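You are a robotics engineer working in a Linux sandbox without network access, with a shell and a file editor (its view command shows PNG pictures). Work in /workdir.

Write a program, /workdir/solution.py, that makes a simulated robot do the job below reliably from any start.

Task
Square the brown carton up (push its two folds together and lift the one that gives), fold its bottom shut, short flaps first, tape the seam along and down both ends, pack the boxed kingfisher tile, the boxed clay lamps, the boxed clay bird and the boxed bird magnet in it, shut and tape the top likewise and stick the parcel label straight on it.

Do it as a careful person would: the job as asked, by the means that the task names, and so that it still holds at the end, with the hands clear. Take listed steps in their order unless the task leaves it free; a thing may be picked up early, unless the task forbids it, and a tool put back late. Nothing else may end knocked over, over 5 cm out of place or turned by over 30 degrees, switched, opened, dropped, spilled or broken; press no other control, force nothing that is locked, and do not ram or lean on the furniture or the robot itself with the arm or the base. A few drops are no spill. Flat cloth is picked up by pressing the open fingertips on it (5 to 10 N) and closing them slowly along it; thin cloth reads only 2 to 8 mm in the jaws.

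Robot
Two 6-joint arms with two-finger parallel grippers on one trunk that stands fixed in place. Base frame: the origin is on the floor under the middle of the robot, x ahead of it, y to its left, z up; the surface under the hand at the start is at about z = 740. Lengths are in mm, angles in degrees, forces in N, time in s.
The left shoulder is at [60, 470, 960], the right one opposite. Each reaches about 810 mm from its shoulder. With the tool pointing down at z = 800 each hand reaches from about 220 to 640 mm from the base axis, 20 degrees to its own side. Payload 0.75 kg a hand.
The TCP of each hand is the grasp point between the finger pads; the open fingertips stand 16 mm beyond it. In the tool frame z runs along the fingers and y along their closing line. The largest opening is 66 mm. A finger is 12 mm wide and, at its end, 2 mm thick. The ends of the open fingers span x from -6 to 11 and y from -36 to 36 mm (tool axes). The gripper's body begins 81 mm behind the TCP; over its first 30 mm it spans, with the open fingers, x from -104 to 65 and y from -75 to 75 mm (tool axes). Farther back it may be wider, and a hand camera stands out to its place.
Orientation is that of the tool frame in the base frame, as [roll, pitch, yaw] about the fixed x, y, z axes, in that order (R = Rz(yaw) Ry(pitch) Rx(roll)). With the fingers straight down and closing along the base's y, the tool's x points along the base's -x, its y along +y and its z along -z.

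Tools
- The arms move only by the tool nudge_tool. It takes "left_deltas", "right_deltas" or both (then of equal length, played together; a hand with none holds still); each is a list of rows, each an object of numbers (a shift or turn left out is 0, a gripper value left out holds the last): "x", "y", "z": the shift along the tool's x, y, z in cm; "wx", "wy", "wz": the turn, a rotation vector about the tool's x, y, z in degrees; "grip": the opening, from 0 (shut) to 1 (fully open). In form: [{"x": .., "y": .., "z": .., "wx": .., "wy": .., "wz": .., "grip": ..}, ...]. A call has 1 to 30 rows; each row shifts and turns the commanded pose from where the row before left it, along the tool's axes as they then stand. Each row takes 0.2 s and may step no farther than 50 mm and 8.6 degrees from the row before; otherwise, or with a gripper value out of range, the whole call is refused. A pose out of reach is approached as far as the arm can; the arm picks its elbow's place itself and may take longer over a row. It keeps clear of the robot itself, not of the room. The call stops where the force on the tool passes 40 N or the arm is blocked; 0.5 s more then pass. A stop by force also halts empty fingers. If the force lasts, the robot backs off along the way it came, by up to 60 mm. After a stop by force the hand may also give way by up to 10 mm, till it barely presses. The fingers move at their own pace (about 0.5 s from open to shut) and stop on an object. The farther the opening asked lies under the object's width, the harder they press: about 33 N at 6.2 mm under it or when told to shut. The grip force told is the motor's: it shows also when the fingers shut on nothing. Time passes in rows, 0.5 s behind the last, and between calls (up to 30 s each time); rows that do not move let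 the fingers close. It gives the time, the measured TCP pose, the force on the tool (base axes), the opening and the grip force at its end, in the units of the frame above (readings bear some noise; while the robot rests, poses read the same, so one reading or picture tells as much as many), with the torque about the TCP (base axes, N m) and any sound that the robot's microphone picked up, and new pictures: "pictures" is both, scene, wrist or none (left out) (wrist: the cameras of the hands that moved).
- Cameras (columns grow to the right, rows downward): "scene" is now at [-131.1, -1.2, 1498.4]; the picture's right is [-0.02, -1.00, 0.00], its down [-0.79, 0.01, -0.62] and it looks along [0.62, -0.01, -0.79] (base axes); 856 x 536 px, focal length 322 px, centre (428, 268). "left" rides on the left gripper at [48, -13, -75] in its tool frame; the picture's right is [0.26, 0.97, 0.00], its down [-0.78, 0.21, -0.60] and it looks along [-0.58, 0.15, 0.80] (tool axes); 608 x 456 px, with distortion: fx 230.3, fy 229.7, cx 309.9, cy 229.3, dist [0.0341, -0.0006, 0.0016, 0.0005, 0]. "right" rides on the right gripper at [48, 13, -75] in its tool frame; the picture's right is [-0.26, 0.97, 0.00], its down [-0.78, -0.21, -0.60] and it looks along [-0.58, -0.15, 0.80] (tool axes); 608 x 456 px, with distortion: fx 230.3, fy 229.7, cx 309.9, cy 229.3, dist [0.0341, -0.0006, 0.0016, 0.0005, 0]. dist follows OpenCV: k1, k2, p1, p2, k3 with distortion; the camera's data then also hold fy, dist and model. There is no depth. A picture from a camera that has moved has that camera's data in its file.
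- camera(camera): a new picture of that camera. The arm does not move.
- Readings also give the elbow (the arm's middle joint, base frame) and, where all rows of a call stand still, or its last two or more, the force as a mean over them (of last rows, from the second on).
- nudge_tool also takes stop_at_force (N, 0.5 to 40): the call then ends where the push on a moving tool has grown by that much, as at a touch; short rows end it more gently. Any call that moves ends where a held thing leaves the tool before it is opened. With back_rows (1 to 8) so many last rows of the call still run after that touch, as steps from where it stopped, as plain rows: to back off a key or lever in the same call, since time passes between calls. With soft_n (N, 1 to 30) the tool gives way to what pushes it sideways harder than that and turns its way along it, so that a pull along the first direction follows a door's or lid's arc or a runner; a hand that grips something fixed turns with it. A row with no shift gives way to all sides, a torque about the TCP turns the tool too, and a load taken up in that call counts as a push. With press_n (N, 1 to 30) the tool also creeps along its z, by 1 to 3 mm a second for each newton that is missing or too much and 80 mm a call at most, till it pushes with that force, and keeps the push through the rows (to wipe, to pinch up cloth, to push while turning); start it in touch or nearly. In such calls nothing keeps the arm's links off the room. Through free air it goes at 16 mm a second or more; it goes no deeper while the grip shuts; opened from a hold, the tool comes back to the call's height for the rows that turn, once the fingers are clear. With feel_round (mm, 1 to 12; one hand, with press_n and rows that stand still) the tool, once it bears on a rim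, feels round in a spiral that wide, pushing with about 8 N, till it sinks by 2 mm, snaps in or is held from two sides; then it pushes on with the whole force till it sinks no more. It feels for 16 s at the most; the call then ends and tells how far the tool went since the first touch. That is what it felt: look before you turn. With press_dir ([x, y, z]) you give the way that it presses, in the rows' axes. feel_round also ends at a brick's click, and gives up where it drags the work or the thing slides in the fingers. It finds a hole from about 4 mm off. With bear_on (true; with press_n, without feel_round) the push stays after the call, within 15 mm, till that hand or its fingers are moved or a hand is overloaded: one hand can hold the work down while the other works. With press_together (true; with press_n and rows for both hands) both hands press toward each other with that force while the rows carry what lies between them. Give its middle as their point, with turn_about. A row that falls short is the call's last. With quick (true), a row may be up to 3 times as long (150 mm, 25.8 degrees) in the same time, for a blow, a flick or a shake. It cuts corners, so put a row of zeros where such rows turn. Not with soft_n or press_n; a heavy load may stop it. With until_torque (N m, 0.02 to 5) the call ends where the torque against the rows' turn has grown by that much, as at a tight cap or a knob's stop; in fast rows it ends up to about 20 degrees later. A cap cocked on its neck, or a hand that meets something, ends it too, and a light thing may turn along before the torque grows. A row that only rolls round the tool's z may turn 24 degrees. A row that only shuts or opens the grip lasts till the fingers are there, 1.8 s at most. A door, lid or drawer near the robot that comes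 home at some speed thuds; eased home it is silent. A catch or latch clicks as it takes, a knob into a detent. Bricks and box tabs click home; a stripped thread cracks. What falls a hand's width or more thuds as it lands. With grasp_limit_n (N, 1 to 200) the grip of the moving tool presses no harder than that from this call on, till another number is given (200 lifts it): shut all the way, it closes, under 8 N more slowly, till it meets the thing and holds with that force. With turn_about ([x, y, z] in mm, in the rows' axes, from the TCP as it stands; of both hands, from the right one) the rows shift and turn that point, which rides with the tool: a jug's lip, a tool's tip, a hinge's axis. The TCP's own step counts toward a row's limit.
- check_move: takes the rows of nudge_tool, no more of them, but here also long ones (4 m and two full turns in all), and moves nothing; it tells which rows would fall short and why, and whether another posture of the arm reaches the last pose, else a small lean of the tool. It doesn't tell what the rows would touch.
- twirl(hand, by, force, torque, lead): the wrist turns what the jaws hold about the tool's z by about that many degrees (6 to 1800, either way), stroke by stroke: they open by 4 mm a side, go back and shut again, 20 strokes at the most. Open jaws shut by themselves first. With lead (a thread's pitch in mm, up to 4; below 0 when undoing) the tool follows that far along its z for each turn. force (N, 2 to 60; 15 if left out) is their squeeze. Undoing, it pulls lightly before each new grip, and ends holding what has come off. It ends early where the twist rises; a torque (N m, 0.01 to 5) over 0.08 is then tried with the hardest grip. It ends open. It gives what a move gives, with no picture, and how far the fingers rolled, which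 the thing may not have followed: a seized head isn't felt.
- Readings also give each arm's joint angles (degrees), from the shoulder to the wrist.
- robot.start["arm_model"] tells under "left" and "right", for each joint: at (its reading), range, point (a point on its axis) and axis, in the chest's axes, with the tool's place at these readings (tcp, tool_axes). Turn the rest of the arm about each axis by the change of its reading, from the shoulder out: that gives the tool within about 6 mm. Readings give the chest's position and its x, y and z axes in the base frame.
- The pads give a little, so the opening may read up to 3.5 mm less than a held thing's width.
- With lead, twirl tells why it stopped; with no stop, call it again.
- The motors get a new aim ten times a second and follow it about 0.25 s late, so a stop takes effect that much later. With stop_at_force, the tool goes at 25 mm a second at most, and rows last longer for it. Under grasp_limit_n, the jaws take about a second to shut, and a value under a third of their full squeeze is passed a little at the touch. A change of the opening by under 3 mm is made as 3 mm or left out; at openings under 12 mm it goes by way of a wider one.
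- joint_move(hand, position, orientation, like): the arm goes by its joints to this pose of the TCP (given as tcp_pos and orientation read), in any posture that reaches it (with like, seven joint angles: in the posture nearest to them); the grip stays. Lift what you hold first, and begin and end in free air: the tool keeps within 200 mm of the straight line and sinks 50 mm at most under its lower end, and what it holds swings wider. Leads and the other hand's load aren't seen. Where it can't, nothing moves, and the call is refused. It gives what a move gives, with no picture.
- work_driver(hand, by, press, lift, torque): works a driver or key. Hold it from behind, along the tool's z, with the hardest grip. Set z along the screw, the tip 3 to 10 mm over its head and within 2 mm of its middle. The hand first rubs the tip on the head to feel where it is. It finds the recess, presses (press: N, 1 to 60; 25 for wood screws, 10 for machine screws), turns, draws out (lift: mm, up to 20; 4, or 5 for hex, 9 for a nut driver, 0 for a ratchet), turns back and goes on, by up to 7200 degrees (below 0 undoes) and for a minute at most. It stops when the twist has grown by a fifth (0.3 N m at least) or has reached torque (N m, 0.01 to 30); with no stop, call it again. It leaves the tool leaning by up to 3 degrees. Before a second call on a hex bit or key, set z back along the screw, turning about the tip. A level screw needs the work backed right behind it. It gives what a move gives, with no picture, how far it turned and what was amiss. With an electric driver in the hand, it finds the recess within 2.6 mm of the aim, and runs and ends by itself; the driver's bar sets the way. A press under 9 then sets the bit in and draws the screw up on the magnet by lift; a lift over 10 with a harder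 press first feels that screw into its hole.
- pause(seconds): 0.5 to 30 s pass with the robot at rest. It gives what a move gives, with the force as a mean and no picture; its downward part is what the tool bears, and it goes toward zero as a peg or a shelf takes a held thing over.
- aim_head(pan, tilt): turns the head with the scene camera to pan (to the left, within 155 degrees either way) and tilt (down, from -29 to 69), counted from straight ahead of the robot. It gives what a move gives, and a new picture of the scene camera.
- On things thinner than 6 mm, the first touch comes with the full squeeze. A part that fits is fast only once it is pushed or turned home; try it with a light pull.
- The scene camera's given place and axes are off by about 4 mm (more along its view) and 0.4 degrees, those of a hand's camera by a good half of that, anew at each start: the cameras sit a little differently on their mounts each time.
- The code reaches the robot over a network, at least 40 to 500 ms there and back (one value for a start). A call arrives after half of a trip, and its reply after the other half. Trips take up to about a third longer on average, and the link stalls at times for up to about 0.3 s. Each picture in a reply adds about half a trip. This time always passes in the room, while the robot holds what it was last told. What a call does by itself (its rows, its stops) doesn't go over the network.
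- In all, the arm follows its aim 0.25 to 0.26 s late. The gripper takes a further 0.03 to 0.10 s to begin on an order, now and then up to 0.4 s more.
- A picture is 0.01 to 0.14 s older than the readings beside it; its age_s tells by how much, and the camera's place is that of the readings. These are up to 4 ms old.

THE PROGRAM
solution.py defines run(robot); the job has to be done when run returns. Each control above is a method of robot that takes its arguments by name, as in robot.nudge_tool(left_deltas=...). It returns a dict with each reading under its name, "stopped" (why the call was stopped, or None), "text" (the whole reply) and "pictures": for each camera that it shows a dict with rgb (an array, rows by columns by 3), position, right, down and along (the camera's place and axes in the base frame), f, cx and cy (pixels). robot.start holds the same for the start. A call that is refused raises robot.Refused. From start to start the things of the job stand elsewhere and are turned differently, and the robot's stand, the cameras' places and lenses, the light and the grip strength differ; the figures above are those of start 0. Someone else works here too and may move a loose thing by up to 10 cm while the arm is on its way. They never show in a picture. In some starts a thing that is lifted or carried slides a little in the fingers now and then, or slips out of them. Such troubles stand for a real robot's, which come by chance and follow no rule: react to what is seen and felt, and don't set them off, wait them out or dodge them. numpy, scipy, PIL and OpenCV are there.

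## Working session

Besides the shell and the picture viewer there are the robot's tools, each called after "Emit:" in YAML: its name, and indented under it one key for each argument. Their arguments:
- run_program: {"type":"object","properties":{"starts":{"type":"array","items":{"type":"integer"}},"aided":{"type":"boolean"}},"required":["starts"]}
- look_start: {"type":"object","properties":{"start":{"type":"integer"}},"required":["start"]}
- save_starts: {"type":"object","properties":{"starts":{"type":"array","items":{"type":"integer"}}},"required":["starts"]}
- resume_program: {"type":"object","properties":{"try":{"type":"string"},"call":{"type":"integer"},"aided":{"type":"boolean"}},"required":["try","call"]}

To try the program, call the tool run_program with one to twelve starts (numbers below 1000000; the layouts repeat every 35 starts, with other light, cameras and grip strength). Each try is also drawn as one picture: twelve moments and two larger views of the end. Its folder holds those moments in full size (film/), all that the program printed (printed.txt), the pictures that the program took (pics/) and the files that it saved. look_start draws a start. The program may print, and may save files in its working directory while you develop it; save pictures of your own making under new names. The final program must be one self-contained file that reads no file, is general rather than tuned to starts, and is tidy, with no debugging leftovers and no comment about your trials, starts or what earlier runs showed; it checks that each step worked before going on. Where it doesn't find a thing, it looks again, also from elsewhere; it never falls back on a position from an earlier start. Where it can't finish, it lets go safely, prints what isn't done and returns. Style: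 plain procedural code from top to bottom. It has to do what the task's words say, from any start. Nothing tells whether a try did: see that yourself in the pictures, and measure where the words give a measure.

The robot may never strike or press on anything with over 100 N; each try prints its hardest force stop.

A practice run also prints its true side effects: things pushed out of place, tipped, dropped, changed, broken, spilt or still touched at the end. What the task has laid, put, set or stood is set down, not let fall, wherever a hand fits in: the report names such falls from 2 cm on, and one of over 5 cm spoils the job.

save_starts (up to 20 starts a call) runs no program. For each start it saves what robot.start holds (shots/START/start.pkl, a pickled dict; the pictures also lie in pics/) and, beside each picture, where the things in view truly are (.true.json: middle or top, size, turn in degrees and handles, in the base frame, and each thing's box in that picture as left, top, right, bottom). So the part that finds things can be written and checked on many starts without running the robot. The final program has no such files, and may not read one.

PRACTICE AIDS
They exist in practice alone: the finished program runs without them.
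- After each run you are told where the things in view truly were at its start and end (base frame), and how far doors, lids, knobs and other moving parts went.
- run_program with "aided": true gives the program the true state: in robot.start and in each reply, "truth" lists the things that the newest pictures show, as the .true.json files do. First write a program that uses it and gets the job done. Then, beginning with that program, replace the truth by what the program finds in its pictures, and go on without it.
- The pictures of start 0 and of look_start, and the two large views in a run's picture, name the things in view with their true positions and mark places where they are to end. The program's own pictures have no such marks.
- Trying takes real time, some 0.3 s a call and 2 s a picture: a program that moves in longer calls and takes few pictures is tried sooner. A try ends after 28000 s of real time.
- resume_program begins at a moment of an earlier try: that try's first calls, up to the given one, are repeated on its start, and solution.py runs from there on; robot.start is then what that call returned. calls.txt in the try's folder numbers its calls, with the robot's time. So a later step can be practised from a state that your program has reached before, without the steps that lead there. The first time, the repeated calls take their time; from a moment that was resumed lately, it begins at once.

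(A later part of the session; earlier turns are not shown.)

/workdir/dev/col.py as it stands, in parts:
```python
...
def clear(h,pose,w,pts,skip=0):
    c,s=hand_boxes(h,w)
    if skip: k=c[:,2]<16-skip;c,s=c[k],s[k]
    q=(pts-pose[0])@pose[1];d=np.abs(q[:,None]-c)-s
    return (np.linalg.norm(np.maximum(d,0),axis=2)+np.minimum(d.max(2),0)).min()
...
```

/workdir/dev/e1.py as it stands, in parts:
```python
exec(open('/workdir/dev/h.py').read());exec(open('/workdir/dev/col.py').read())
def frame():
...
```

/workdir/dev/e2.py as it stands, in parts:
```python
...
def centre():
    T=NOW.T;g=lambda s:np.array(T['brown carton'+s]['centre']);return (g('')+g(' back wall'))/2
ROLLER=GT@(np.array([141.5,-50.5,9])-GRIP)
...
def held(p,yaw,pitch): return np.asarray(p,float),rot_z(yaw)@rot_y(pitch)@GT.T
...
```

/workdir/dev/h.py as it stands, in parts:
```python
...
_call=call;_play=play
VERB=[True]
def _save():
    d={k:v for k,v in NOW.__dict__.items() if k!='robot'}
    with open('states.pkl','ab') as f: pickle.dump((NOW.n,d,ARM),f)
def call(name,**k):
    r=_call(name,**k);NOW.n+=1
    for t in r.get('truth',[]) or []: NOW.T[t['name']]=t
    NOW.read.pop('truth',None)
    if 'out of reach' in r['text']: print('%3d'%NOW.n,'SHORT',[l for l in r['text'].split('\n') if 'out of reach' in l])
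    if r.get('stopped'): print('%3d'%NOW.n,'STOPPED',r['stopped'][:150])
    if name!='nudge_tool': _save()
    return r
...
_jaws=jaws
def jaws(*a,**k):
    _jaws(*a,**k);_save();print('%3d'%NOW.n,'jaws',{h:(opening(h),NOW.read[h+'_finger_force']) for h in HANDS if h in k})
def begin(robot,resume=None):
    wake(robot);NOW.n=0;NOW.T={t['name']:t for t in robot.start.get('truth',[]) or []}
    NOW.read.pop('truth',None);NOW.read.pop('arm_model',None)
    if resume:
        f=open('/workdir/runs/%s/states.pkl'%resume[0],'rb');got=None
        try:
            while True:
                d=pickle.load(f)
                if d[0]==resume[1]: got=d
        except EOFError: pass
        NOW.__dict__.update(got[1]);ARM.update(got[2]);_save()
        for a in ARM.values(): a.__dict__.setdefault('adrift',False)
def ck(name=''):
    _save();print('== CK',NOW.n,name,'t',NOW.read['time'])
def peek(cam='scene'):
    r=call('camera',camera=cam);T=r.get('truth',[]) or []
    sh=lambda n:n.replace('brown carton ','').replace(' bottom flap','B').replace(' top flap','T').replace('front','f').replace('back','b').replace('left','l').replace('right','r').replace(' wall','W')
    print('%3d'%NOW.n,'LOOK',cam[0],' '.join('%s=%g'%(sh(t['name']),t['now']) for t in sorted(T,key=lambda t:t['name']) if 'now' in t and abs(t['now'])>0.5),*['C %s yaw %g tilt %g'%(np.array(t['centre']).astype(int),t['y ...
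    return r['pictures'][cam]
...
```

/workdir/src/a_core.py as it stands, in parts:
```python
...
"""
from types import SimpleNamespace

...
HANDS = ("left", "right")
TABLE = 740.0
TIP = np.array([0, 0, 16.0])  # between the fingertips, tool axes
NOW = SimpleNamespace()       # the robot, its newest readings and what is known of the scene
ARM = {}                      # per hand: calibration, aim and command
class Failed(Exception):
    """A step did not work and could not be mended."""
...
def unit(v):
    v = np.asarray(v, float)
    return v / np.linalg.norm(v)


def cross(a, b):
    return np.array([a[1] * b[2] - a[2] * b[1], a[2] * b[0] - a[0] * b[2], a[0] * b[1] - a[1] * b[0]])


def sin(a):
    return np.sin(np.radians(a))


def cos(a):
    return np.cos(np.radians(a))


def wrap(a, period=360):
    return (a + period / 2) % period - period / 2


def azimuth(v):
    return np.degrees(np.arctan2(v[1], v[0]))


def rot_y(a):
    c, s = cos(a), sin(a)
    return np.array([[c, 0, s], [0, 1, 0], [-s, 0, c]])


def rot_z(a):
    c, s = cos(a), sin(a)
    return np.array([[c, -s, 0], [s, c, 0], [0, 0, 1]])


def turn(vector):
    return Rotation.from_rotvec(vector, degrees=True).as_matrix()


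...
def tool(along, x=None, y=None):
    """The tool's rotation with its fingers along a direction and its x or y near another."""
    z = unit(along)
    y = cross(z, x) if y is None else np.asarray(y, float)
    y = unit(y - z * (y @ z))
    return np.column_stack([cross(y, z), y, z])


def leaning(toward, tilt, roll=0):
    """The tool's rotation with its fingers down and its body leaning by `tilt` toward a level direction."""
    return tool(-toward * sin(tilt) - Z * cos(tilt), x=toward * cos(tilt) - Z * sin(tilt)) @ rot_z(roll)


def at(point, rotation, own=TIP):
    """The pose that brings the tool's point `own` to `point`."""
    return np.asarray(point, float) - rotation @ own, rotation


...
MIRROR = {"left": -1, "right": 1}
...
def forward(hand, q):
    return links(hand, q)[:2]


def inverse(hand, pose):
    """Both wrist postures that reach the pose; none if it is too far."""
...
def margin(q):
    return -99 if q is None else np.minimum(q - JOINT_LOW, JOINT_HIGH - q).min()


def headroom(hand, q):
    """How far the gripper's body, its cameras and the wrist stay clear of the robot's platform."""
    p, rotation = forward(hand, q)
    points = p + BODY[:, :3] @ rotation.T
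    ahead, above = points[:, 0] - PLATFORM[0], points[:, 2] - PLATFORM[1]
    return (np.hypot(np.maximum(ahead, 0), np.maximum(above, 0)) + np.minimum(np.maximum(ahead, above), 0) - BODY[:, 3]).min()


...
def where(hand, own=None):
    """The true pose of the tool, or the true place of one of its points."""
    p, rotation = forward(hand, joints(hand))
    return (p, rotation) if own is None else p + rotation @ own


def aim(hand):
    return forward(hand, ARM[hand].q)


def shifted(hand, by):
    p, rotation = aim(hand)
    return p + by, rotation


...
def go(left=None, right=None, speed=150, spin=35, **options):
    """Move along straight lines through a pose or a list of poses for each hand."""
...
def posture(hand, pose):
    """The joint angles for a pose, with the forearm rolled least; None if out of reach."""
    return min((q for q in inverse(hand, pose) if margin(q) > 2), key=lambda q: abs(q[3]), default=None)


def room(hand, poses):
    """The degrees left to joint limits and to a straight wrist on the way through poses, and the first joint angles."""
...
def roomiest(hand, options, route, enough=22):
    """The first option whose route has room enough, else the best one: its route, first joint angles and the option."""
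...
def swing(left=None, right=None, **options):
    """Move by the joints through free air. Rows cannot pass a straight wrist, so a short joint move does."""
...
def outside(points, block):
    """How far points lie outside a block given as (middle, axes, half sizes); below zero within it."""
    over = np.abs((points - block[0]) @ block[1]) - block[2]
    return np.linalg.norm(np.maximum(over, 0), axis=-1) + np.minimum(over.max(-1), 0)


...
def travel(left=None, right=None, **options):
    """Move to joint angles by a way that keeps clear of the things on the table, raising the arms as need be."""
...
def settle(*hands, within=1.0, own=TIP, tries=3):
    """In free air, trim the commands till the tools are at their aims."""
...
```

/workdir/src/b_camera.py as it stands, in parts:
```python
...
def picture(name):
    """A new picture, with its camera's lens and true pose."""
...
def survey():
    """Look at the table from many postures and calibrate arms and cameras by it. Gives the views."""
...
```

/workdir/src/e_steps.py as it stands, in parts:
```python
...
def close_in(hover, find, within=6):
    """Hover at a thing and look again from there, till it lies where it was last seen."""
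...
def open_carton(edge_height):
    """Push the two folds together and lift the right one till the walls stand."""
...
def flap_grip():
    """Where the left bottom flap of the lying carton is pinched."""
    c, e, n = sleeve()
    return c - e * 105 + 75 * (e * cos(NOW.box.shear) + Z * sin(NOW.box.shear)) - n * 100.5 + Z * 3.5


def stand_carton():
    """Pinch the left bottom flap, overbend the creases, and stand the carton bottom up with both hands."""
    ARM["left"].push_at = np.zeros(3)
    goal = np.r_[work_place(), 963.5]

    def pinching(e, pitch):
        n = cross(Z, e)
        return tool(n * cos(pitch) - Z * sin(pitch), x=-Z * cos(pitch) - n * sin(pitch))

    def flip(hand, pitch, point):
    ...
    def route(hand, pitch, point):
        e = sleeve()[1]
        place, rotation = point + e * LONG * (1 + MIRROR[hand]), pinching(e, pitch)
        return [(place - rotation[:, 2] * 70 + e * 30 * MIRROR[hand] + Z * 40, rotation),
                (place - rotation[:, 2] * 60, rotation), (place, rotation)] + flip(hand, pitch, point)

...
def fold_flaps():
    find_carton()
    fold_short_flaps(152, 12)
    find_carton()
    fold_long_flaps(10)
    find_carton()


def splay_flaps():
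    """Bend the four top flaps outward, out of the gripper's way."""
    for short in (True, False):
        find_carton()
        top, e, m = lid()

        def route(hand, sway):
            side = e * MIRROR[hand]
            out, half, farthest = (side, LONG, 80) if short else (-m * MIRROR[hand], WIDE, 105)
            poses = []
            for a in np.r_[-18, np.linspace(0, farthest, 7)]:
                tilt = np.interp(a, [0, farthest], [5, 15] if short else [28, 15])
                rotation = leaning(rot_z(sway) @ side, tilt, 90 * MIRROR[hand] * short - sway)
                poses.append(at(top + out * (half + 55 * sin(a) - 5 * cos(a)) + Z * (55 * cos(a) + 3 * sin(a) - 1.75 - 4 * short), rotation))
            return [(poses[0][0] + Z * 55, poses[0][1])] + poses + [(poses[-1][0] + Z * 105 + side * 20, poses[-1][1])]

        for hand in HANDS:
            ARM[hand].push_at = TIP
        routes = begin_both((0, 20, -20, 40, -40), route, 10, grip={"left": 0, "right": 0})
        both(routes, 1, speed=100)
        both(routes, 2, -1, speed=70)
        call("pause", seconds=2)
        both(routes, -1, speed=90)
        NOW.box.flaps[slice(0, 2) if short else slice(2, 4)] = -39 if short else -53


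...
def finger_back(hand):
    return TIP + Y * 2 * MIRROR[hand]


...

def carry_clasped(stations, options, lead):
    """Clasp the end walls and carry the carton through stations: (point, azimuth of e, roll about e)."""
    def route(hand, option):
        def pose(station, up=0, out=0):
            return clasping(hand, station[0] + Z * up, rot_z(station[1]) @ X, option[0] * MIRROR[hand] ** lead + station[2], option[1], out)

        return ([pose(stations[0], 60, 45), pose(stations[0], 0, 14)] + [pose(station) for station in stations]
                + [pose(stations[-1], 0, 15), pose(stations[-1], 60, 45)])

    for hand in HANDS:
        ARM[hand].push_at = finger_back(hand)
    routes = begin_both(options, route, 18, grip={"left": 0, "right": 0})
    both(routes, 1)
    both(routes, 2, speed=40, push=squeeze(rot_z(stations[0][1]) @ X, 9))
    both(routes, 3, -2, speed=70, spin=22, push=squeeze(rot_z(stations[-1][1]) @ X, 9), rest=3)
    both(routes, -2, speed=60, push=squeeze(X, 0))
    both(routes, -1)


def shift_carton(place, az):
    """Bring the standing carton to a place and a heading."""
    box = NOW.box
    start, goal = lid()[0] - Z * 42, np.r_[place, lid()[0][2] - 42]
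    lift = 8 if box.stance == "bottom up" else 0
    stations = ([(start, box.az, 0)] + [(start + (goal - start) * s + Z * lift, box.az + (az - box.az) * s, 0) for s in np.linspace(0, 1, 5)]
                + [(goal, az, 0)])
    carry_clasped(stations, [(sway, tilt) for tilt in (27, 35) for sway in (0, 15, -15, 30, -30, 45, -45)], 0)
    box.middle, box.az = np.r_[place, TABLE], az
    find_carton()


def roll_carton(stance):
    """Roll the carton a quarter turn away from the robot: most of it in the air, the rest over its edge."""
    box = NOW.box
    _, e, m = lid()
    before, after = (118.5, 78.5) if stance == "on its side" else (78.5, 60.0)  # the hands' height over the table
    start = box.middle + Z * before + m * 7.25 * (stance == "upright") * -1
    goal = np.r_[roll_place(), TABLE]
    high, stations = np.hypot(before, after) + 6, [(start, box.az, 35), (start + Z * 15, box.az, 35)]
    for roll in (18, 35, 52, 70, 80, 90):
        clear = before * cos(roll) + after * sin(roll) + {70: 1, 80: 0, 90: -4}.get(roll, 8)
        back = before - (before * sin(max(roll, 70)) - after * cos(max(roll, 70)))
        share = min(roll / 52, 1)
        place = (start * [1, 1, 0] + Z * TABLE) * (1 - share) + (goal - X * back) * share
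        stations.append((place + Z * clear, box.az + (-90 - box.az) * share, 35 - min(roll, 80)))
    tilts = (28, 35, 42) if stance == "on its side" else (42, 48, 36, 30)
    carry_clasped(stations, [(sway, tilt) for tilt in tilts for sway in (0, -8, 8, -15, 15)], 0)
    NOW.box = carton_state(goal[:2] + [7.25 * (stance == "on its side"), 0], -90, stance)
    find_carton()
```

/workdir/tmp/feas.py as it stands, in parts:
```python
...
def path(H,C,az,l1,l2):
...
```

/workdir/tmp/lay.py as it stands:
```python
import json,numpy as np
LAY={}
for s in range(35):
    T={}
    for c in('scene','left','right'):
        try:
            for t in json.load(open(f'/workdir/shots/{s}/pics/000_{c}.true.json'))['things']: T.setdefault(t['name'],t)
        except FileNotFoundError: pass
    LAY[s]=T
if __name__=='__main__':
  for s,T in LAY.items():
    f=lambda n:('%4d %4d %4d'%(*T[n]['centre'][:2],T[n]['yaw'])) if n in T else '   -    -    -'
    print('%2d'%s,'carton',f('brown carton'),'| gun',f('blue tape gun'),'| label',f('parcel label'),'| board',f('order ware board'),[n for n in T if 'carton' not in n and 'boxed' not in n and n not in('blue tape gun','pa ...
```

```bash
cd /workdir; python3 - <<'E'
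s=open('src/e_steps.py').read()
s=s.replace("def carry_clasped(stations, options, lead):","def carry_clasped(stations, options):").replace("option[0] * MIRROR[hand] ** lead + station[2]","option[0] + station[2]").replace("45, -45)], 0)","45, -45)])")
a=s.index('def roll_carton')
s=s[:a]+'''def roll_carton(stance):
    """Roll the carton a quarter turn away from the robot: most of it in the air, the rest over its edge."""
    box, first = NOW.box, stance == "on its side"
    before, after = (118.75, 78.5) if first else (78.5, 60.0)  # the hands' height over the table
    start, goal = box.middle - lid()[2] * 7.75 * (not first), np.r_[roll_place() if first else work_place(), TABLE]
    stations = [(start + Z * before, box.az, 35), (start + Z * (before + 15), box.az, 35)]
    for roll, gap in ((18, 8), (35, 8), (52, 8), (70, 1), (80, 0), (90, -4)):
        share, landed = min(roll / 52, 1), max(roll, 70)
        place = start + (goal - X * (before - before * sin(landed) + after * cos(landed)) - start) * share
        stations.append((place + Z * (before * cos(roll) + after * sin(roll) + gap), box.az + (-90 - box.az) * share, 35 - min(roll, 75)))
    carry_clasped(stations, [(sway, tilt) for tilt in ((28, 35, 42) if first else (42, 48, 36, 30)) for sway in (0, -8, 8, -15, 15)])
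    NOW.box = carton_state(goal[:2] + [7.75 * first, 0], -90, stance)
    find_carton()


# ---------------------------------------------------------------- the tape gun

def grip_gun(axes, middle):
    """Note how the gun lies in the right hand."""
    NOW.held = SimpleNamespace(axes=axes, middle=middle)
    ARM["right"].load_at, ARM["right"].push_at = middle + axes @ GUN_WEIGHT_AT, middle + axes @ GUN_ROLLER


def gun_pitch():
    """The angle by which the gun's head has sunk from the tool's x toward its z."""
    return azimuth(NOW.held.axes[[0, 2], 0])


def pivot_gun_to(pitch):
    """Note that the gun has turned between the pads."""
    change = rot_y(gun_pitch() - pitch)
    grip_gun(change @ NOW.held.axes, change @ NOW.held.middle)


def gun_at(point, axes, own):
    return at(point, axes @ NOW.held.axes.T, NOW.held.middle + NOW.held.axes @ own)


def gun_over_board(up):
    return gun_at(NOW.gun.middle + Z * up - X * min(up, 50) * 0.2, rot_z(NOW.gun.az), np.zeros(3))


def gun_way_round():
    """Poses that lead the gun from over its place to where it hangs beside the carton."""
    level = rot_y(-49) @ np.diag([1, -1, -1.0])
    return [(np.array(place, float), rot_z(az) @ rot_y(dip) @ level.T)
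            for place, az, dip in ((np.r_[NOW.gun.middle[:2] - [38, 17], 1000], -10, 40), ([400, -250, 1060], -80, 50), ([440, -230, 1090], -148, 75))]


def hanging(rise):
    """The right arm's joint angles with the gun hanging and the fingers rising by an angle."""
    return posture("right", (np.array([490, -220, 1110.0]), tool(rot_z(30) @ X * cos(rise) + Z * sin(rise), x=-Z)))


def take_gun():
    """Take the gun by its handle, and let it swing in a light grip till it stands square to the fingers."""
    arm, axes = ARM["right"], rot_y(-47) @ np.diag([1, -1, -1.0])
    grip_gun(axes, -axes @ GUN_GRIP)
    arm.push_at = np.zeros(3)

    def hover():
        high = [q for q in inverse("right", gun_over_board(120)) if q[4] > 0]
        if not high:
            raise Failed("the gun is out of reach")
        if np.linalg.norm(aim("right")[0] - gun_over_board(55)[0]) > 25:
            travel(right=high[0], grip={"right": 42})
        go(right=gun_over_board(55))

    close_in(hover, find_gun)
    go(right=[gun_over_board(35), gun_over_board(0)], speed=45)
    settle("right", own=np.zeros(3), within=1.5)
    jaws(right=0)
    if not 17 < opening("right") < 28:
        raise Failed("the right hand missed the gun")
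    arm.load = GUN_WEIGHT
    go(right=shifted("right", Z * 70), speed=50)
    pivot_gun_to(49)
    go(right=[shifted("right", Z * 70)] + gun_way_round())
    rise = 12
    swing(right=hanging(rise))
    for _ in range(4):
        jaws(8, right=0)
        call("pause", seconds=2)
        jaws(right=0)
        pivot_gun_to(22 - rise if rise == 12 else 3)
        find_held_gun()
        if gun_pitch() < 6:
            break
        rise = min(rise + gun_pitch() - 2, 45)
        swing(right=hanging(rise))


def return_gun():
    """Let the gun swing back to how it was taken, and lay it where it lay."""
    swing(right=hanging(0))
    jaws(8, right=0)
    swing(right=hanging(-30))
    go(right=forward("right", hanging(-72)), spin=25)
    jaws(right=0)
    pivot_gun_to(49)
    go(right=gun_way_round()[::-1] + [gun_over_board(120)])
    find_held_gun()
    go(right=gun_over_board(25))
    ARM["right"].load = 1.5
    go(right=gun_over_board(-1), speed=40)
    jaws(right=42)
    ARM["right"].load = 0.0
    go(right=[shifted("right", Z * 50 - X * 15), shifted("right", Z * 160 - X * 30)])


def hold_flaps():
    """Press both long flaps down with the open left fingers, toward the far end of the seam."""
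    top, e, _ = lid()
    ARM["left"].push_at = TIP
    route, first, _ = roomiest("left", (35, 45, 28), lambda tilt: [at(top - e * 55 + Z * up, leaning(-e, tilt)) for up in (90, 55, 25, 0)], 10)
    travel(left=first, grip={"left": 66})
    go(left=route[1])
    go(left=route[2], speed=40)
    go(left=route[3], speed=30, push={"left": -Z * 15})
    NOW.box.flaps[:] = 90


def lay_tape():
    """Roll the tape up one end, along the seam and down the other end, and cut it."""
    top, e, m = lid()
    wall = LONG + 13.75

    def roller(along, up, lean):
        """The gun with its roller so far along the seam and over the top, its handle leaning forward."""
        return gun_at(top - e * along + Z * up, turn(m * -lean) @ np.column_stack([-Z, e, -m]), GUN_ROLLER)

    def roll(*places, push=(0, 0), **options):
        go(right=[roller(*place) for place in places], push={"right": -e * push[0] + Z * push[1]}, **options)

    roll((-wall - 50, 60, -15), (-wall - 50, 20, -15), (-wall - 12, -45, -30), speed=100)
    settle("right", own=ARM["right"].push_at)
    for push in (6, 13):
        roll((-wall, -45, -30), push=(push, 0), speed=30, rest=3)
    for up in (-24, -2):
        roll((-wall, up, -30), push=(10, 2), speed=25)
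    roll((-wall - 2, 0, -30), speed=25)
    roll((-wall, 16, -30), (-100, 20, -20), speed=40)
    roll((-100, 12, -15), push=(0, -7), speed=40)
    roll((-10, 12, -15), push=(0, -7), speed=40)

    aside = leaning(rot_z(35) @ m, 40, -90)
    go(left=shifted("left", Z * 30), push={"left": 0 * Z}, speed=60)
    ARM["left"].push_at = own = finger_back("left")
    go(left=[at(top + m * 85 - e * 50 + Z * 40, aside, own), at(top + m * 55 + Z * 12, aside, own)], grip={"left": 0})
    go(left=at(top + m * 55, aside, own), push={"left": -Z * 14}, speed=40)

    roll((103, 12, -15), push=(0, -7), speed=40)
    roll((103, 18, -15), speed=40)
    roll((wall, 16, 20), (wall + 8, -3, 55), speed=60)
    roll((wall, -3, 55), push=(-9, 0), speed=30, rest=3)
    for up in (-25, -48):
        roll((wall, up, 55), push=(-9, -2), speed=25)
    roll((wall + 1, -48, 55), speed=25)
    roll(*[(wall + 1 + max(0, 24.5 * cos(lean) - 10.5 * sin(lean) - 12), -48, lean) for lean in (45, 36, 28, 20)], speed=25, spin=20)
    roll((wall + 40, -40, 30), (wall + 50, 50, 10), (0, 70, 0), speed=90)
    go(left=shifted("left", Z * 30), push={"left": 0 * Z}, speed=60)
    go(left=shifted("left", Z * 40 + m * 50 + Y * 60))


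def tape_seam():
    shift_carton(tape_place(), -33)
    hold_flaps()
    take_gun()
    find_carton()
    lay_tape()
    return_gun()
    find_carton()


# ---------------------------------------------------------------- the goods

def hand_clearance(pose, width, points):
    """How clear the left gripper stays of points."""
    local = (points - pose[0]) @ pose[1]
    parts = [([-5, 0, -95.5], [30, 75, 14.5]), ([-85, 0, -122], [25, 22, 23]), ([52, -13, -87], [13, 15, 13])]
    for near, far in ((0, 8), (8, 18), (18, 30), (30, 44), (44, 61), (61, 97)):
        back = (near + far) / 2
        thick = min(2 + 0.38 * back, 25)
        parts += [([0, side * (width + thick) / 2, 16 - back], [min(6 + 0.29 * back, 27), thick / 2, (far - near) / 2]) for side in (-1, 1)]
    return min(outside(local, (np.array(middle), np.eye(3), np.array(half))).min() for middle, half in parts)


def plan_packing(name):
    """Poses to take a good and to set it into the carton, and the opening to take it with."""
    good, (length, width, height), (top, e, m) = NOW.goods[name], GOODS[name].size, lid()
    others = np.vstack([[0, 0, 0]] + [dotted(good_faces(n, g)) for n, g in NOW.goods.items() if n != name])
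    walls = dotted(carton_faces(NOW.box))
    along, across = GOODS[name].place
    takes = []
    for flip, tilt, shift, depth, spare in itertools.product((0, 180), (0, 14, -14, 28, -28), (0, 10, -10), (min(height - 9, 20), 12), (20, 10)):
        grip = np.array([shift, 0, height / 2 - depth]), rot_z(flip) @ rot_y(tilt) @ np.diag([-1, 1, -1.0])
        pose = at(good.middle + rot_z(good.az) @ grip[0], rot_z(good.az) @ grip[1])
        if margin(posture("left", pose)) > 6:
            wide = min(66, width + spare)
            worth = min(hand_clearance(pose, wide, others), 4) * 2 - abs(tilt) / 4 - abs(shift) / 6 + depth / 3 + (wide - width) / 3
            takes.append((worth, grip, pose, wide))
    for _, grip, pose, wide in sorted(takes, key=lambda take: -take[0]):
        take = [(pose[0] + Z * up, pose[1]) for up in (140, 50, 0)]
        spare, first = room("left", take)
        sets = []
        for flip, roll, pitch in itertools.product((90, -90), (0, 7, 13), (0, 8, -8)) if spare > 5 else ():
            axes = turn(m * -roll * np.sign(along)) @ turn(e * pitch) @ rot_z(NOW.box.az + flip)
            floor = TABLE + (7 if along else 3.5) + 2 + np.abs(axes[2]) @ [length, width, height] / 2
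            rest = at(np.r_[(top + e * along + m * across)[:2], floor] + axes @ grip[0], axes @ grip[1])
            sets.append((min(hand_clearance(rest, width + 7, walls), 6) - (roll + abs(pitch)) / 8, rest, axes[:, 2]))
        for _, rest, up in sorted(sets, key=lambda item: -item[0])[:6]:
            put = [(rest[0] + up * rise, rest[1]) for rise in (175, 60, 0)]
            spare, over = room("left", put)
            if spare > 6:
                return SimpleNamespace(take=take, first=first, put=put, over=over, wide=wide)
    raise Failed("the " + name + " is out of reach")


def pack(name):
    width = GOODS[name].size[1]
    ARM["left"].push_at = np.zeros(3)

    def hover():
        plan = plan_packing(name)
        travel(left=plan.first, grip={"left": plan.wide})
        go(left=plan.take[1])
        NOW.plan, NOW.planned_for = plan, NOW.goods[name]

    close_in(hover, lambda: find_good(name))
    plan, change = NOW.plan, rot_z(NOW.goods[name].az - NOW.planned_for.az)
    take = [(NOW.goods[name].middle + change @ (p - NOW.planned_for.middle), change @ rotation) for p, rotation in plan.take]
    go(left=take[1])
    settle("left")
    go(left=take[2], speed=60)
    settle("left")
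    jaws(12, left=0)
    if abs(opening("left") - width + 1.5) > 5:
        raise Failed("the left hand missed the " + name)
    go(left=take[0], speed=110)
    NOW.carried = name
    travel(left=plan.over)
    find_held_good(name)
    go(left=plan.put[1], speed=100)
    settle("left")
    go(left=plan.put[2], speed=40)
    jaws(left=width + 7)
    NOW.carried = None
    go(left=plan.put[1::-1], speed=100)
    del NOW.goods[name]


# ---------------------------------------------------------------- the label

def take_label():
    """Pinch the end that the feeder holds out and draw the label off."""
    ARM["right"].push_at = TIP

    def route(option):
        along = rot_z(NOW.label.az) @ X
        tip, rotation = NOW.label.middle - along * 38, tool(along * cos(option[0]) - Z * sin(option[0]), y=option[1] * Z)
        return [at(tip - along * back + Z * up, rotation) for back, up in ((50, 110), (45, 0), (0, 0), (110, 30), (110, 170))]

    def hover():
        poses, first, NOW.pinch = roomiest("right", [(pitch, side) for pitch in (30, 38, 45, 52, 60) for side in (-1, 1)], route, 14)
        if np.abs(first - ARM["right"].q).max() > 3:
            travel(right=first, grip={"right": 8 + 38 * sin(NOW.pinch[0])})
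        go(right=poses[1])

    close_in(hover, find_label)
    poses = route(NOW.pinch)
    go(right=poses[1])
    settle("right")
    go(right=poses[2], speed=40)
    settle("right")
    jaws(20, right=0)
    go(right=poses[3], speed=45)
    go(right=poses[4])


def stick_label():
    """Lay the label lengthwise on the near half of the top, far end first, and press it on."""
    top, e, m = lid()
    middle, side = top - m * 32, NOW.pinch[1]

    def laying(pitch):
        rotation = tool(-e * cos(pitch) - Z * sin(pitch), y=side * Z)
        arc = [(pitch + 12, 45)] + [(a, 0) for a in np.linspace(pitch + 12, 0, 4)]
        poses = [at(middle - e * (57 - 99 * cos(a)) + Z * (max(99 * sin(a) + 3, 3 + 14 * sin(pitch)) + up), rotation) for a, up in arc]
        return poses + [at(middle + e * back + Z * up, rotation) for back, up in ((52, 6), (85, 6), (130, 60))]

    def dab(along, up):
        return at(middle - e * along + Z * up, leaning(-e, 30))

    def press(along):
        go(left=[dab(along, 14)], push={"left": 0 * Z}, speed=80, rest=0)
        go(left=dab(along, 0), push={"left": -Z * 7}, speed=30, rest=4)

    def release():
        go(left=shifted("left", Z * 14), push={"left": 0 * Z}, speed=60, rest=0)

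    ARM["left"].push_at = TIP
    poses, first, _ = roomiest("right", (30, 38, 45), laying, 10)
    travel(room("left", [dab(110, 90), dab(43, 0)])[1], first, grip={"left": 46})
    settle("right")
    find_held_label()
    go(right=poses[1:5], speed=45)
    press(43)
    release()
    press(12)
    jaws(right=8)
    go(right=poses[5:7], speed=30)
    go(right=poses[7])
    for along in (-16, -44):
        release()
        press(along)
    release()
    go(left=dab(110, 90))
'''
open('src/e_steps.py','w').write(s)
E
cat > src/c_scene.py <<'E'


# ---------------------------------------------------------------- the things

LONG, WIDE, FLAP = 106.75, 76.75, 76.0  # from the carton's middle to its walls' middle planes; a flap's length
STANCES = {"sleeve": (True, 78.5, 0), "bottom up": (False, 126.5, 0),  # lying, height of the middle, angle of the far flaps
           "on its side": (True, 78.5, 90), "upright": (False, 52.25, 90)}
GUN_GRIP, GUN_ROLLER = np.array([-38, -17, -9.0]), np.array([141.5, -50.5, 0])  # gun axes: x to its head, z up as it lies
GUN_WEIGHT, GUN_WEIGHT_AT = 3.8, np.array([15, -7, 0.0])
BOARD = TABLE + 12
GOODS = {"kingfisher tile": SimpleNamespace(size=(85, 54, 26), place=(-60, 0)),  # place: along and across the carton
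         "clay lamps": SimpleNamespace(size=(96, 50, 30), place=(62, 0)),
         "clay bird": SimpleNamespace(size=(62, 42, 36), place=(0, -36)),
         "bird magnet": SimpleNamespace(size=(58, 46, 22), place=(0, 36))}


def carton_state(place, az, stance, shear=90.0):
    """The carton over a place. Its long side e heads to az; flaps: right, left, far, near, 90 when shut."""
    return SimpleNamespace(middle=np.r_[place[:2], TABLE], az=az, stance=stance, shear=shear, flaps=np.zeros(4))


def sleeve():
    """Of the lying carton: the middle of the wall on the table, the way to its right and the way from the robot."""
    e = rot_z(NOW.box.az) @ X
    return NOW.box.middle, e, cross(Z, e)


def lid():
    """Of the standing carton: the middle of its shut top, the way along the seam and the way across."""
    middle, e, m = sleeve()
    return middle + Z * (STANCES[NOW.box.stance][1] + 52.25), e, m


def carton_faces(box):
    """The corners of the four walls, the four near flaps and the four far flaps."""
    lying, height, far = STANCES[box.stance]
    side = 2 * WIDE * np.array([cos(box.shear), sin(box.shear), 0])
    a, b = np.array([-LONG, -WIDE, 0]), np.array([LONG, -WIDE, 0])
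    walls, flaps = [], [[], []]
    for k, (p, q) in enumerate(((b, b + side), (a + side, a), (b + side, a + side), (a, b))):
        along, hinge = unit(q - p), 46.5 if k < 2 else 50.5
        walls.append([p - Z * hinge, q - Z * hinge, q + Z * hinge, p + Z * hinge])
        for found, end, angle in zip(flaps, (Z, -Z), (box.flaps[k], far)):
            base, reach = [p + along * 3 + end * hinge, q - along * 3 + end * hinge], FLAP * (end * cos(angle) + cross(Z, along) * sin(angle))
            found.append(base + [base[1] + reach, base[0] + reach])
    return np.array(walls + flaps[0] + flaps[1]) @ (rot_z(box.az) @ turn(X * 90 * lying)).T + box.middle + Z * height


def good_faces(name, good):
    """The corners of a good's top and of its four sides."""
    ring = np.array([[1, 1], [-1, 1], [-1, -1], [1, -1], [1, 1]])
    faces = [[[*p, 1] for p in ring[:4]]] + [[[*p, -1], [*q, -1], [*q, 1], [*p, 1]] for p, q in zip(ring, ring[1:])]
    return np.array(faces) * np.array(GOODS[name].size) / 2 @ rot_z(good.az).T + good.middle


def dotted(faces, step=7):
    """Points all over four-cornered faces."""
    points = []
    for a, b, _, d in faces:
        u, v = [np.linspace(0, 1, 2 + int(np.linalg.norm(corner - a) / step)) for corner in (b, d)]
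        points.append((a + u[:, None, None] * (b - a) + v[:, None] * (d - a)).reshape(-1, 3))
    return np.vstack(points)


def obstacles():
    """Blocks to keep clear of: the low things on the table, the leaflet behind the carton's first place, the carton."""
    axes = rot_z(NOW.box.az)
    corners = carton_faces(NOW.box).reshape(-1, 3) @ axes
    low, high = corners.min(0), corners.max(0) + Z * 30 * (NOW.carried is not None)
    return [(np.array([0, 0, TABLE]), np.eye(3), np.array([2000, 2000, 95])),
            (np.r_[NOW.origin + [400, -75], TABLE], np.eye(3), np.array([200, 320, 270])),
            (axes @ (low + high) / 2, axes, (high - low) / 2)]


def work_place():
    """A free place between the boards, where the flat carton lay, that both hands reach well."""
    x, y = NOW.origin
    return np.array([max(x - 115, 355), np.clip(20, y - 168, y + 15)])


def roll_place():
    return np.array([max(NOW.origin[0] - 92, 360), work_place()[1]])


def tape_place():
    return np.array([385, np.clip(0, NOW.origin[1] - 151, NOW.origin[1])])
E
cat > dev/truth.py <<'E'
# aided finders: truth in place of vision; dumps views+truth for offline work
DUMP=[0]
def dump(kind,cams,**extra):
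    V=[picture(c) for c in cams];seen={n:t for n,t in NOW.T.items() if t['n']>NOW.n-len(cams)}
    out=[]
    for i,v in enumerate(V):
        f='v%03d_%s.png'%(NOW.n,v.name);cv2.imwrite(f,v.rgb[:,:,::-1]);w=copy.copy(v);w.rgb=f;out.append(w)
    with open('looks.pkl','ab') as f: pickle.dump(dict(n=NOW.n,kind=kind,views=out,truth=copy.deepcopy(NOW.T),seen=list(seen),prior=copy.deepcopy({k:getattr(NOW,k,None) for k in('box','gun','held','goods','label','origin')}),**extra),f)
    return V
def tc(s=''): return NOW.T['brown carton'+s]
def show_carton(tag):
    T={n:t for n,t in NOW.T.items() if t['n']>NOW.n-3}
    sh=lambda n:n.replace('brown carton ','').replace(' bottom flap','B').replace(' top flap','T').replace('front','f').replace('back','b').replace('left','l').replace('right','r').replace(' wall','W')
    print('%3d'%NOW.n,tag,' '.join('%s=%.0f'%(sh(n),t['now']) for n,t in sorted(T.items()) if 'now' in t and abs(t['now'])>1.5 and n[13:] not in('back wall','right wall')),'tilt',tc()['tilt'],end=' ')
def settle_box(mid,az):
    b=NOW.box;az=b.az+wrap(az-b.az,180);d=np.r_[mid[:2],TABLE]-b.middle
    print('at',np.array(mid[:2]),'az %.0f'%az,'off',d[:2],'%.1f'%(az-b.az));r=max(np.linalg.norm(d),abs(az-b.az)*2)
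    b.middle,b.az=np.r_[mid[:2],TABLE],az;return r
def find_flat():
    dump('flat',('scene','left','right'));show_carton('flat');t=tc();return settle_box(t['centre'],t['yaw'])
def find_sleeve():
    dump('sleeve',('scene','left','right'));show_carton('sleeve');t=tc();r=settle_box(t['centre'],t['yaw']);NOW.box.shear=tc(' left wall')['now'];return r
def find_carton():
    dump('carton',('scene','left','right'));b=NOW.box;show_carton(b.stance);t=tc();c=np.array(t['centre'],float)
    if b.stance!='on its side':
        m=rot_z(t['yaw']+90)@X;c=min((c+s*m*WIDE for s in(1,-1)),key=lambda p:np.linalg.norm((p-b.middle)[:2]))
        names=('right','left','back','front') if b.stance=='bottom up' else ('right','left','front','back')
        for k,n in enumerate(names):
            f=NOW.T.get('brown carton %s %s flap'%(n,'bottom' if b.stance=='bottom up' else 'top'))
            if f and f['n']>NOW.n-3: b.flaps[k]=f['now']
    return settle_box(c,t['yaw'])
def thing(name,old,period,add=0):
    t=NOW.T[name];new=SimpleNamespace(middle=np.array(t['centre'],float),az=t['yaw']+add)
    if old is None: new.az=wrap(new.az,period);return new,99
    new.az=old.az+wrap(new.az-old.az,period);r=max(np.linalg.norm(new.middle-old.middle),abs(new.az-old.az))
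    if r>3 or t['tilt']>3: print('%3d'%NOW.n,name,'MOVED',new.middle-old.middle,new.az-old.az,'tilt',t['tilt'])
    return new,r
def find_gun():
    dump('gun',('scene','right'));NOW.gun,r=thing('blue tape gun',NOW.gun,360);return r
def find_good(name):
    dump('good',('scene','left'),name=name);r=0
    for n in NOW.goods:
        NOW.goods[n],k=thing('boxed '+n,NOW.goods[n],180)
        if n==name: r=k
    return r
def find_label():
    dump('label',('scene','right'));NOW.label,r=thing('parcel label',NOW.label,180,90);return r
def gun_truth():
    T=NOW.T['blue tape gun'];p,R=where('right');c=R.T@(np.array(T['centre'])-p);hd=R.T@(np.array(T['handles'][0])-p)
    w=c-hd;phi=np.degrees(np.arctan2(w[2],w[0]));tw=np.degrees(np.arcsin(-w[1]/np.linalg.norm(w))-np.arcsin(17/95))
    Gt=rot_y(-phi)@rot_z(-tw)@np.diag([1,-1,-1.]);return Gt,c,phi,tw
def find_held_gun():
    dump('held gun',('scene','left','right'));Gt,c,phi,tw=gun_truth()
    print('%3d'%NOW.n,'gun phi %.1f (thought %.1f) twist %.1f grip at'%(phi,gun_pitch(),tw),-Gt.T@c,'g',opening('right'));grip_gun(Gt,c)
def find_held_good(name):
    dump('held good',('scene','left'),name=name);t=NOW.T['boxed '+name];p,R=where('left');print('%3d'%NOW.n,name,'in hand',R.T@(np.array(t['centre'])-p),'g',opening('left'),'tilt',t['tilt'])
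def find_held_label():
    dump('held label',('scene','left','right'));t=NOW.T['parcel label'];p,R=where('right');print('%3d'%NOW.n,'label in hand',R.T@(np.array(t['centre'])-p),'yaw',t['yaw'],'tilt',t['tilt'])
def find_all(views):
    out=[]
    for i,v in enumerate(views):
        f='s%02d_%s.png'%(i,v.name);cv2.imwrite(f,v.rgb[:,:,::-1]);w=copy.copy(v);w.rgb=f;out.append(w)
    with open('looks.pkl','ab') as f: pickle.dump(dict(n=NOW.n,kind='survey',views=out,truth=copy.deepcopy(NOW.T)),f)
    med,P=NOW.calibration;NOW.calibration=None;zz=P[(abs(P[:,2]-745)<25)&(P[:,0]<700)&(P[:,0]>250),2];hh,ed=np.histogram(zz,50,(720,770));top=np.argsort(-hh)[:4]
    print('calib px %.2f n %d z peaks'%(med,len(P)),ed[top]+.5,hh[top],[NOW.error[h][6:] for h in HANDS])
    t=tc();NOW.box=carton_state(t['centre'],t['yaw'],'sleeve',2);NOW.origin=NOW.box.middle[:2].copy()
    NOW.gun=thing('blue tape gun',None,360)[0];NOW.label=thing('parcel label',None,180,90)[0]
    NOW.goods={n:thing('boxed '+n,None,180)[0] for n in GOODS}
E
python3 - <<'E'
s=open('/workdir/dev/h.py').read()
s=s.replace("for t in r.get('truth',[]) or []: NOW.T[t['name']]=t","for t in r.get('truth',[]) or []: NOW.T[t['name']]=dict(t,n=NOW.n)")
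s=s.replace("NOW.T={t['name']:t for t in","NOW.carried=None;NOW.T={t['name']:dict(t,n=0) for t in")
s=s.replace("VERB=[True]","VERB=[False]").replace("""_jaws(*a,**k);_save();print('%3d'%NOW.n,'jaws',{h:(opening(h),NOW.read[h+'_finger_force']) for h in HANDS if h in k})""","_jaws(*a,**k);_save()")
s=s.replace("    if r.get('stopped'):","    if 'sound' in r['text'].lower() and VERB[0]: print([l for l in r['text'].split('\\n') if 'sound' in l.lower()])\n    if r.get('stopped'):")
s=s.replace("resume[0],'rb')","resume[0],'rb')")
open('/workdir/dev/h.py','w').write(s)
E
sed -i 's/^from types import SimpleNamespace/import itertools\nfrom types import SimpleNamespace/' src/a_core.py
cat > dev/aided.py <<'E'
exec(open('/workdir/dev/h.py').read());exec(open('/workdir/dev/truth.py').read())
import traceback
def s_survey(): find_all(survey())
def s_open(): open_carton(8.6)
def s_turn():
    shift_carton(roll_place(),-90)
STEPS=[('survey',s_survey),('open',s_open),('stand',lambda:stand_carton()),('foldB',lambda:fold_flaps()),('tapeB',lambda:tape_seam()),('unyawB',s_turn),
 ('roll1',lambda:roll_carton('on its side')),('roll2',lambda:roll_carton('upright')),('splay',lambda:(splay_flaps(),find_carton()))]+[('pack%d'%i,(lambda n:lambda:pack(n))(n)) for i,n in enumerate(GOODS)]+[
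 ('foldT',lambda:fold_flaps()),('tapeT',lambda:tape_seam()),('unyawT',lambda:shift_carton(work_place(),-90)),('label',lambda:(take_label(),find_carton(),stick_label(),find_carton()))]
def steps(first='survey',last='label'):
    N=[n for n,_ in STEPS]
    for n,f in STEPS[N.index(first):N.index(last)+1]:
        try: f()
        except Exception:
            print('FAILED in',n,'call',NOW.n);traceback.print_exc(limit=-4,file=sys.stdout);peek();return
        ck(n)
E
cat > tmp/dry.py <<'E'
# dry run with an ideal fake robot: checks reach of every step on all layouts
import sys;sys.path.insert(0,'/workdir/tmp')
from lay import LAY
import glob
for f in sorted(glob.glob('/workdir/src/*.py')): exec(compile(open(f).read(),f,'exec'))
import traceback,time
np.set_printoptions(precision=0,suppress=True,linewidth=200)
W={'left':66,'right':66};LOW={};STEP=['']
def call(name,**k): return {'stopped':None,'text':''}
def joints(h): return ARM[h].q
def opening(h): return W[h]
def force(h): return np.zeros(3)
def play(paths,grip=None,push=None,**k):
    for h,p in paths.items():
        for q in p:
            v=min(margin(q),abs(q[4]),headroom(h,q));key=STEP[0]+':'+h[0]
            if v<LOW.get(key,(99,))[0]: LOW[key]=(v,q)
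        ARM[h].q=p[-1]
    W.update(grip or {});return True
def anchor(h,q): ARM[h].q=q;ARM[h].adrift=False
def jaws(limit=200,**w):
    for h,v in w.items(): W[h]=v or {'stand':3,'tape':22,'labe':0}.get(STEP[0][:5] if STEP[0]=='stand' else STEP[0][:4],0) or (GOODS[list(GOODS)[int(STEP[0][4])]].size[1]-1 if STEP[0][:4]=='pack' else 0)
for n in('find_flat','find_sleeve','find_carton','find_gun','find_label','find_held_label'): globals()[n]=lambda:0
find_good=find_held_good=lambda n:0
def find_held_gun(): pivot_gun_to(3 if gun_pitch()<30 else 49)
STEPS=[('open',lambda:open_carton(8.6)),('stand',stand_carton),('foldB',fold_flaps),('tapeB',tape_seam),('unyawB',lambda:shift_carton(roll_place(),-90)),
 ('roll1',lambda:roll_carton('on its side')),('roll2',lambda:roll_carton('upright')),('splay',splay_flaps)]+[('pack%d'%i,(lambda n:lambda:pack(n))(n)) for i,n in enumerate(GOODS)]+[
 ('foldT',fold_flaps),('tapeT',tape_seam),('unyawT',lambda:shift_carton(work_place(),-90)),('label',lambda:(take_label(),stick_label()))]
for s in map(int,sys.argv[1:]):
    T=LAY[s];LOW.clear();t0=time.time()
    if 'brown carton' not in T: continue
    for h in HANDS: ARM[h]=SimpleNamespace(q=SURVEY[-1].copy(),adrift=False,load=0,push_at=TIP,offset=np.zeros(6))
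    t=T['brown carton'];NOW.box=carton_state(t['centre'],t['yaw'],'sleeve',2);NOW.origin=NOW.box.middle[:2].copy();NOW.carried=None
    t=T['parcel label'];NOW.label=SimpleNamespace(middle=np.array(t['centre']),az=t['yaw']+90);NOW.gun=SimpleNamespace(middle=NOW.label.middle+rot_z(t['yaw']+90)@[0,133,-46],az=t['yaw']+90)
    NOW.goods={n:SimpleNamespace(middle=np.array(T['boxed '+n]['centre']),az=T['boxed '+n]['yaw']) for n in GOODS};msg=[]
    for n,f in STEPS:
        STEP[0]=n
        try: f()
        except Failed as x:
            tb=[a for a in traceback.extract_tb(x.__traceback__) if 'e_steps' in a.filename][-1];msg.append('FAIL %s %s:%d'%(n,tb.name,tb.lineno))
            for h in HANDS: ARM[h].q=SURVEY[-1].copy()
            if n=='stand': NOW.box=carton_state(work_place(),-90,'bottom up')
            if n[:4]=='roll': NOW.box=carton_state(work_place(),-90,'on its side' if n=='roll1' else 'upright')
    print(s,NOW.origin,'%.0fs'%(time.time()-t0),msg,' '.join('%s=%.0f'%(k,v[0]) for k,v in LOW.items() if v[0]<7),flush=True)
E
timeout 550 python3 tmp/dry.py 1 2 3 4 5 6 7 10
```

```text
1 [426. 110.] 2s ['FAIL stand stand_carton:116'] stand:l=6
2 [426. 198.] 2s ['FAIL stand stand_carton:116'] stand:l=7
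3 [482.  99.] 2s ['FAIL stand stand_carton:116'] 
4 [415.  11.] 2s ['FAIL stand stand_carton:90'] pack2:l=6 label:r=4
5 [481.  15.] 2s ['FAIL stand stand_carton:116'] pack3:l=5
6 [427.  -9.] 2s ['FAIL stand stand_carton:116'] pack0:l=7
7 [479.  98.] 2s ['FAIL stand stand_carton:116'] 
10 [418. 206.] 2s ['FAIL stand stand_carton:116'] stand:l=3
```

```bash
cd /workdir; sed -n 90p src/e_steps.py; sed -n 116p src/e_steps.py; cat > tmp/t.py <<'E'
import sys;sys.argv=['x'];exec(open('/workdir/tmp/dry.py').read())
T=LAY[1];t=T['brown carton'];NOW.box=carton_state(t['centre'],t['yaw'],'sleeve',86);NOW.origin=NOW.box.middle[:2].copy()
def pinching(e, pitch):
    n = cross(Z, e)
    return tool(n * cos(pitch) - Z * sin(pitch), x=-Z * cos(pitch) - n * sin(pitch))
p=flap_grip();e=sleeve()[1];print(p)
for b in(25,35,45,55):
  for h in HANDS:
    P=p+e*LONG*(1+MIRROR[h]);R=pinching(e,b)
    print(b,h,[[(q,round(headroom(h,q))) for q in inverse(h,(P-R[:,2]*k,R)) if q[4]>0] for k in(60,0)])
for b in(115,125,135): print(inverse('left',(np.array([355,127,978.]),pinching(-Y,b))))
E
python3 tmp/t.py
```

```text
    left, first, pitch = roomiest("left", (35, 28, 42, 50), lambda pitch: route("left", pitch, flap_grip()), 12)
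    go(*[shifted(hand, -aim(hand)[1][:, 2] * 70) for hand in HANDS])
[322. 206. 818.]
25 left [[(array([ 84.,  24., 137., -85.,  65., 159.]), -24)], [(array([ 73.,  30., 135., -97.,  62., 163.]), 10)]]
25 right [[(array([ 86.,  42.,  93., -76.,  68., 131.]), -24)], [(array([ 79.,  47.,  90., -81.,  63., 132.]), 12)]]
35 left [[(array([ 80.,  15., 137., -79.,  56., 146.]), 3)], [(array([ 70.,  24., 134., -92.,  51., 153.]), 22)]]
35 right [[(array([ 83.,  38.,  93., -66.,  62., 121.]), 3)], [(array([ 77.,  43.,  89., -71.,  57., 122.]), 29)]]
45 left [[(array([ 74.,   9., 135., -69.,  47., 130.]), 29)], [(array([ 66.,  19., 133., -82.,  41., 139.]), 26)]]
45 right [[(array([ 79.,  34.,  91., -55.,  58., 109.]), 30)], [(array([ 74.,  41.,  88., -58.,  52., 110.]), 33)]]
55 left [[(array([ 67.,   6., 132., -53.,  42., 110.]), 55)], [(array([ 61.,  16., 130., -65.,  34., 119.]), 37)]]
55 right [[(array([ 75.,  33.,  87., -41.,  57.,  95.]), 57)], [(array([ 71.,  40.,  85., -44.,  51.,  97.]), 44)]]
[array([ 42.,  33.,  61.,  17., 104.,  44.]), array([  42.,   33.,   61., -163., -104., -136.])]
[array([ 40.,  39.,  54.,  24., 114.,  44.]), array([  40.,   39.,   54., -156., -114., -136.])]
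[array([ 38.,  45.,  47.,  31., 122.,  47.]), array([  38.,   45.,   47., -149., -122., -133.])]
```

```bash
cd /workdir; python3 - <<'E'
s=open('src/e_steps.py').read()
s=s.replace('''        return [(place - rotation[:, 2] * 70 + e * 30 * MIRROR[hand] + Z * 40, rotation),
                (place - rotation[:, 2] * 60, rotation), (place, rotation)] + flip(hand, pitch, point)''','''        back = place - sleeve()[2] * 50
        return [(back + e * 30 * MIRROR[hand] + Z * 90, rotation), (back + Z * 55, rotation), (place, rotation)] + flip(hand, pitch, point)''')
s=s.replace("go(*[shifted(hand, -aim(hand)[1][:, 2] * 70) for hand in HANDS])","go(*[shifted(hand, Z * 58 - X * 20) for hand in HANDS])")
s=s.replace("(35, 28, 42, 50), lambda","(35, 40, 45, 30), lambda")
open('src/e_steps.py','w').write(s)
E
timeout 550 python3 tmp/dry.py $(seq 0 34)
```

```text
0 [466.  71.] 2s [] 
1 [426. 110.] 2s [] stand:l=5
2 [426. 198.] 2s [] stand:l=6
3 [482.  99.] 2s [] 
4 [415.  11.] 2s [] stand:l=1 pack2:l=6 label:r=4
5 [481.  15.] 2s [] pack3:l=5
6 [427.  -9.] 2s [] pack0:l=7
7 [479.  98.] 2s [] 
8 [451.   2.] 2s [] 
9 [420. 110.] 2s [] stand:l=5
10 [418. 206.] 2s [] stand:l=3
12 [484.  70.] 2s [] 
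13 [487.  54.] 2s [] pack1:l=5
14 [476. 155.] 2s [] 
15 [410.  95.] 2s [] stand:l=1
16 [472.  39.] 2s [] 
17 [426.  57.] 2s [] 
18 [454. 181.] 2s [] 
19 [405.   3.] 2s [] 
20 [435.  39.] 2s [] label:r=5
21 [484.  43.] 2s [] 
22 [470.  60.] 2s [] 
23 [474.  65.] 2s [] 
24 [399. 105.] 2s [] stand:l=1
25 [416. 166.] 2s [] stand:l=5
26 [468. 175.] 2s [] 
27 [431. 168.] 2s [] stand:l=5
28 [448.  -1.] 2s [] label:r=7
29 [470.  53.] 2s [] 
30 [466. 204.] 2s ['FAIL stand stand_carton:108'] 
31 [483.  56.] 2s [] 
32 [454.  88.] 2s [] 
33 [463.  39.] 2s [] 
34 [449. 169.] 2s [] stand:l=5
```

```bash
cd /workdir; sed -n 108p src/e_steps.py; sed -i "s/'%s=%.0f'%(k,v\[0\])/'%s=%.0f%s'%(k,v[0],v[1])/" tmp/dry.py; python3 tmp/dry.py 4 15 10 20 30
```

```text
    right, first, _ = roomiest("right", (35, 42, 50, 58), lambda pitch: route("right", pitch, point), 12)
4 [415.  11.] 2s [] stand:l=1[ 40.  40.  47.  33. 125.  51.] pack2:l=6[ 19.   8. 127.   0.  44. 169.] label:r=4[  2.  -8. 155. -40.   4. -46.]
15 [410.  95.] 2s [] stand:l=1[ 40.  40.  47.  33. 125.  51.]
10 [418. 206.] 2s [] stand:l=3[ 66.   9. 152. -92.  47. 155.]
20 [435.  39.] 2s [] label:r=5[  12.  -31.  173.   35.   -9. -120.]
30 [466. 204.] 2s ['FAIL stand stand_carton:108'] 
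```

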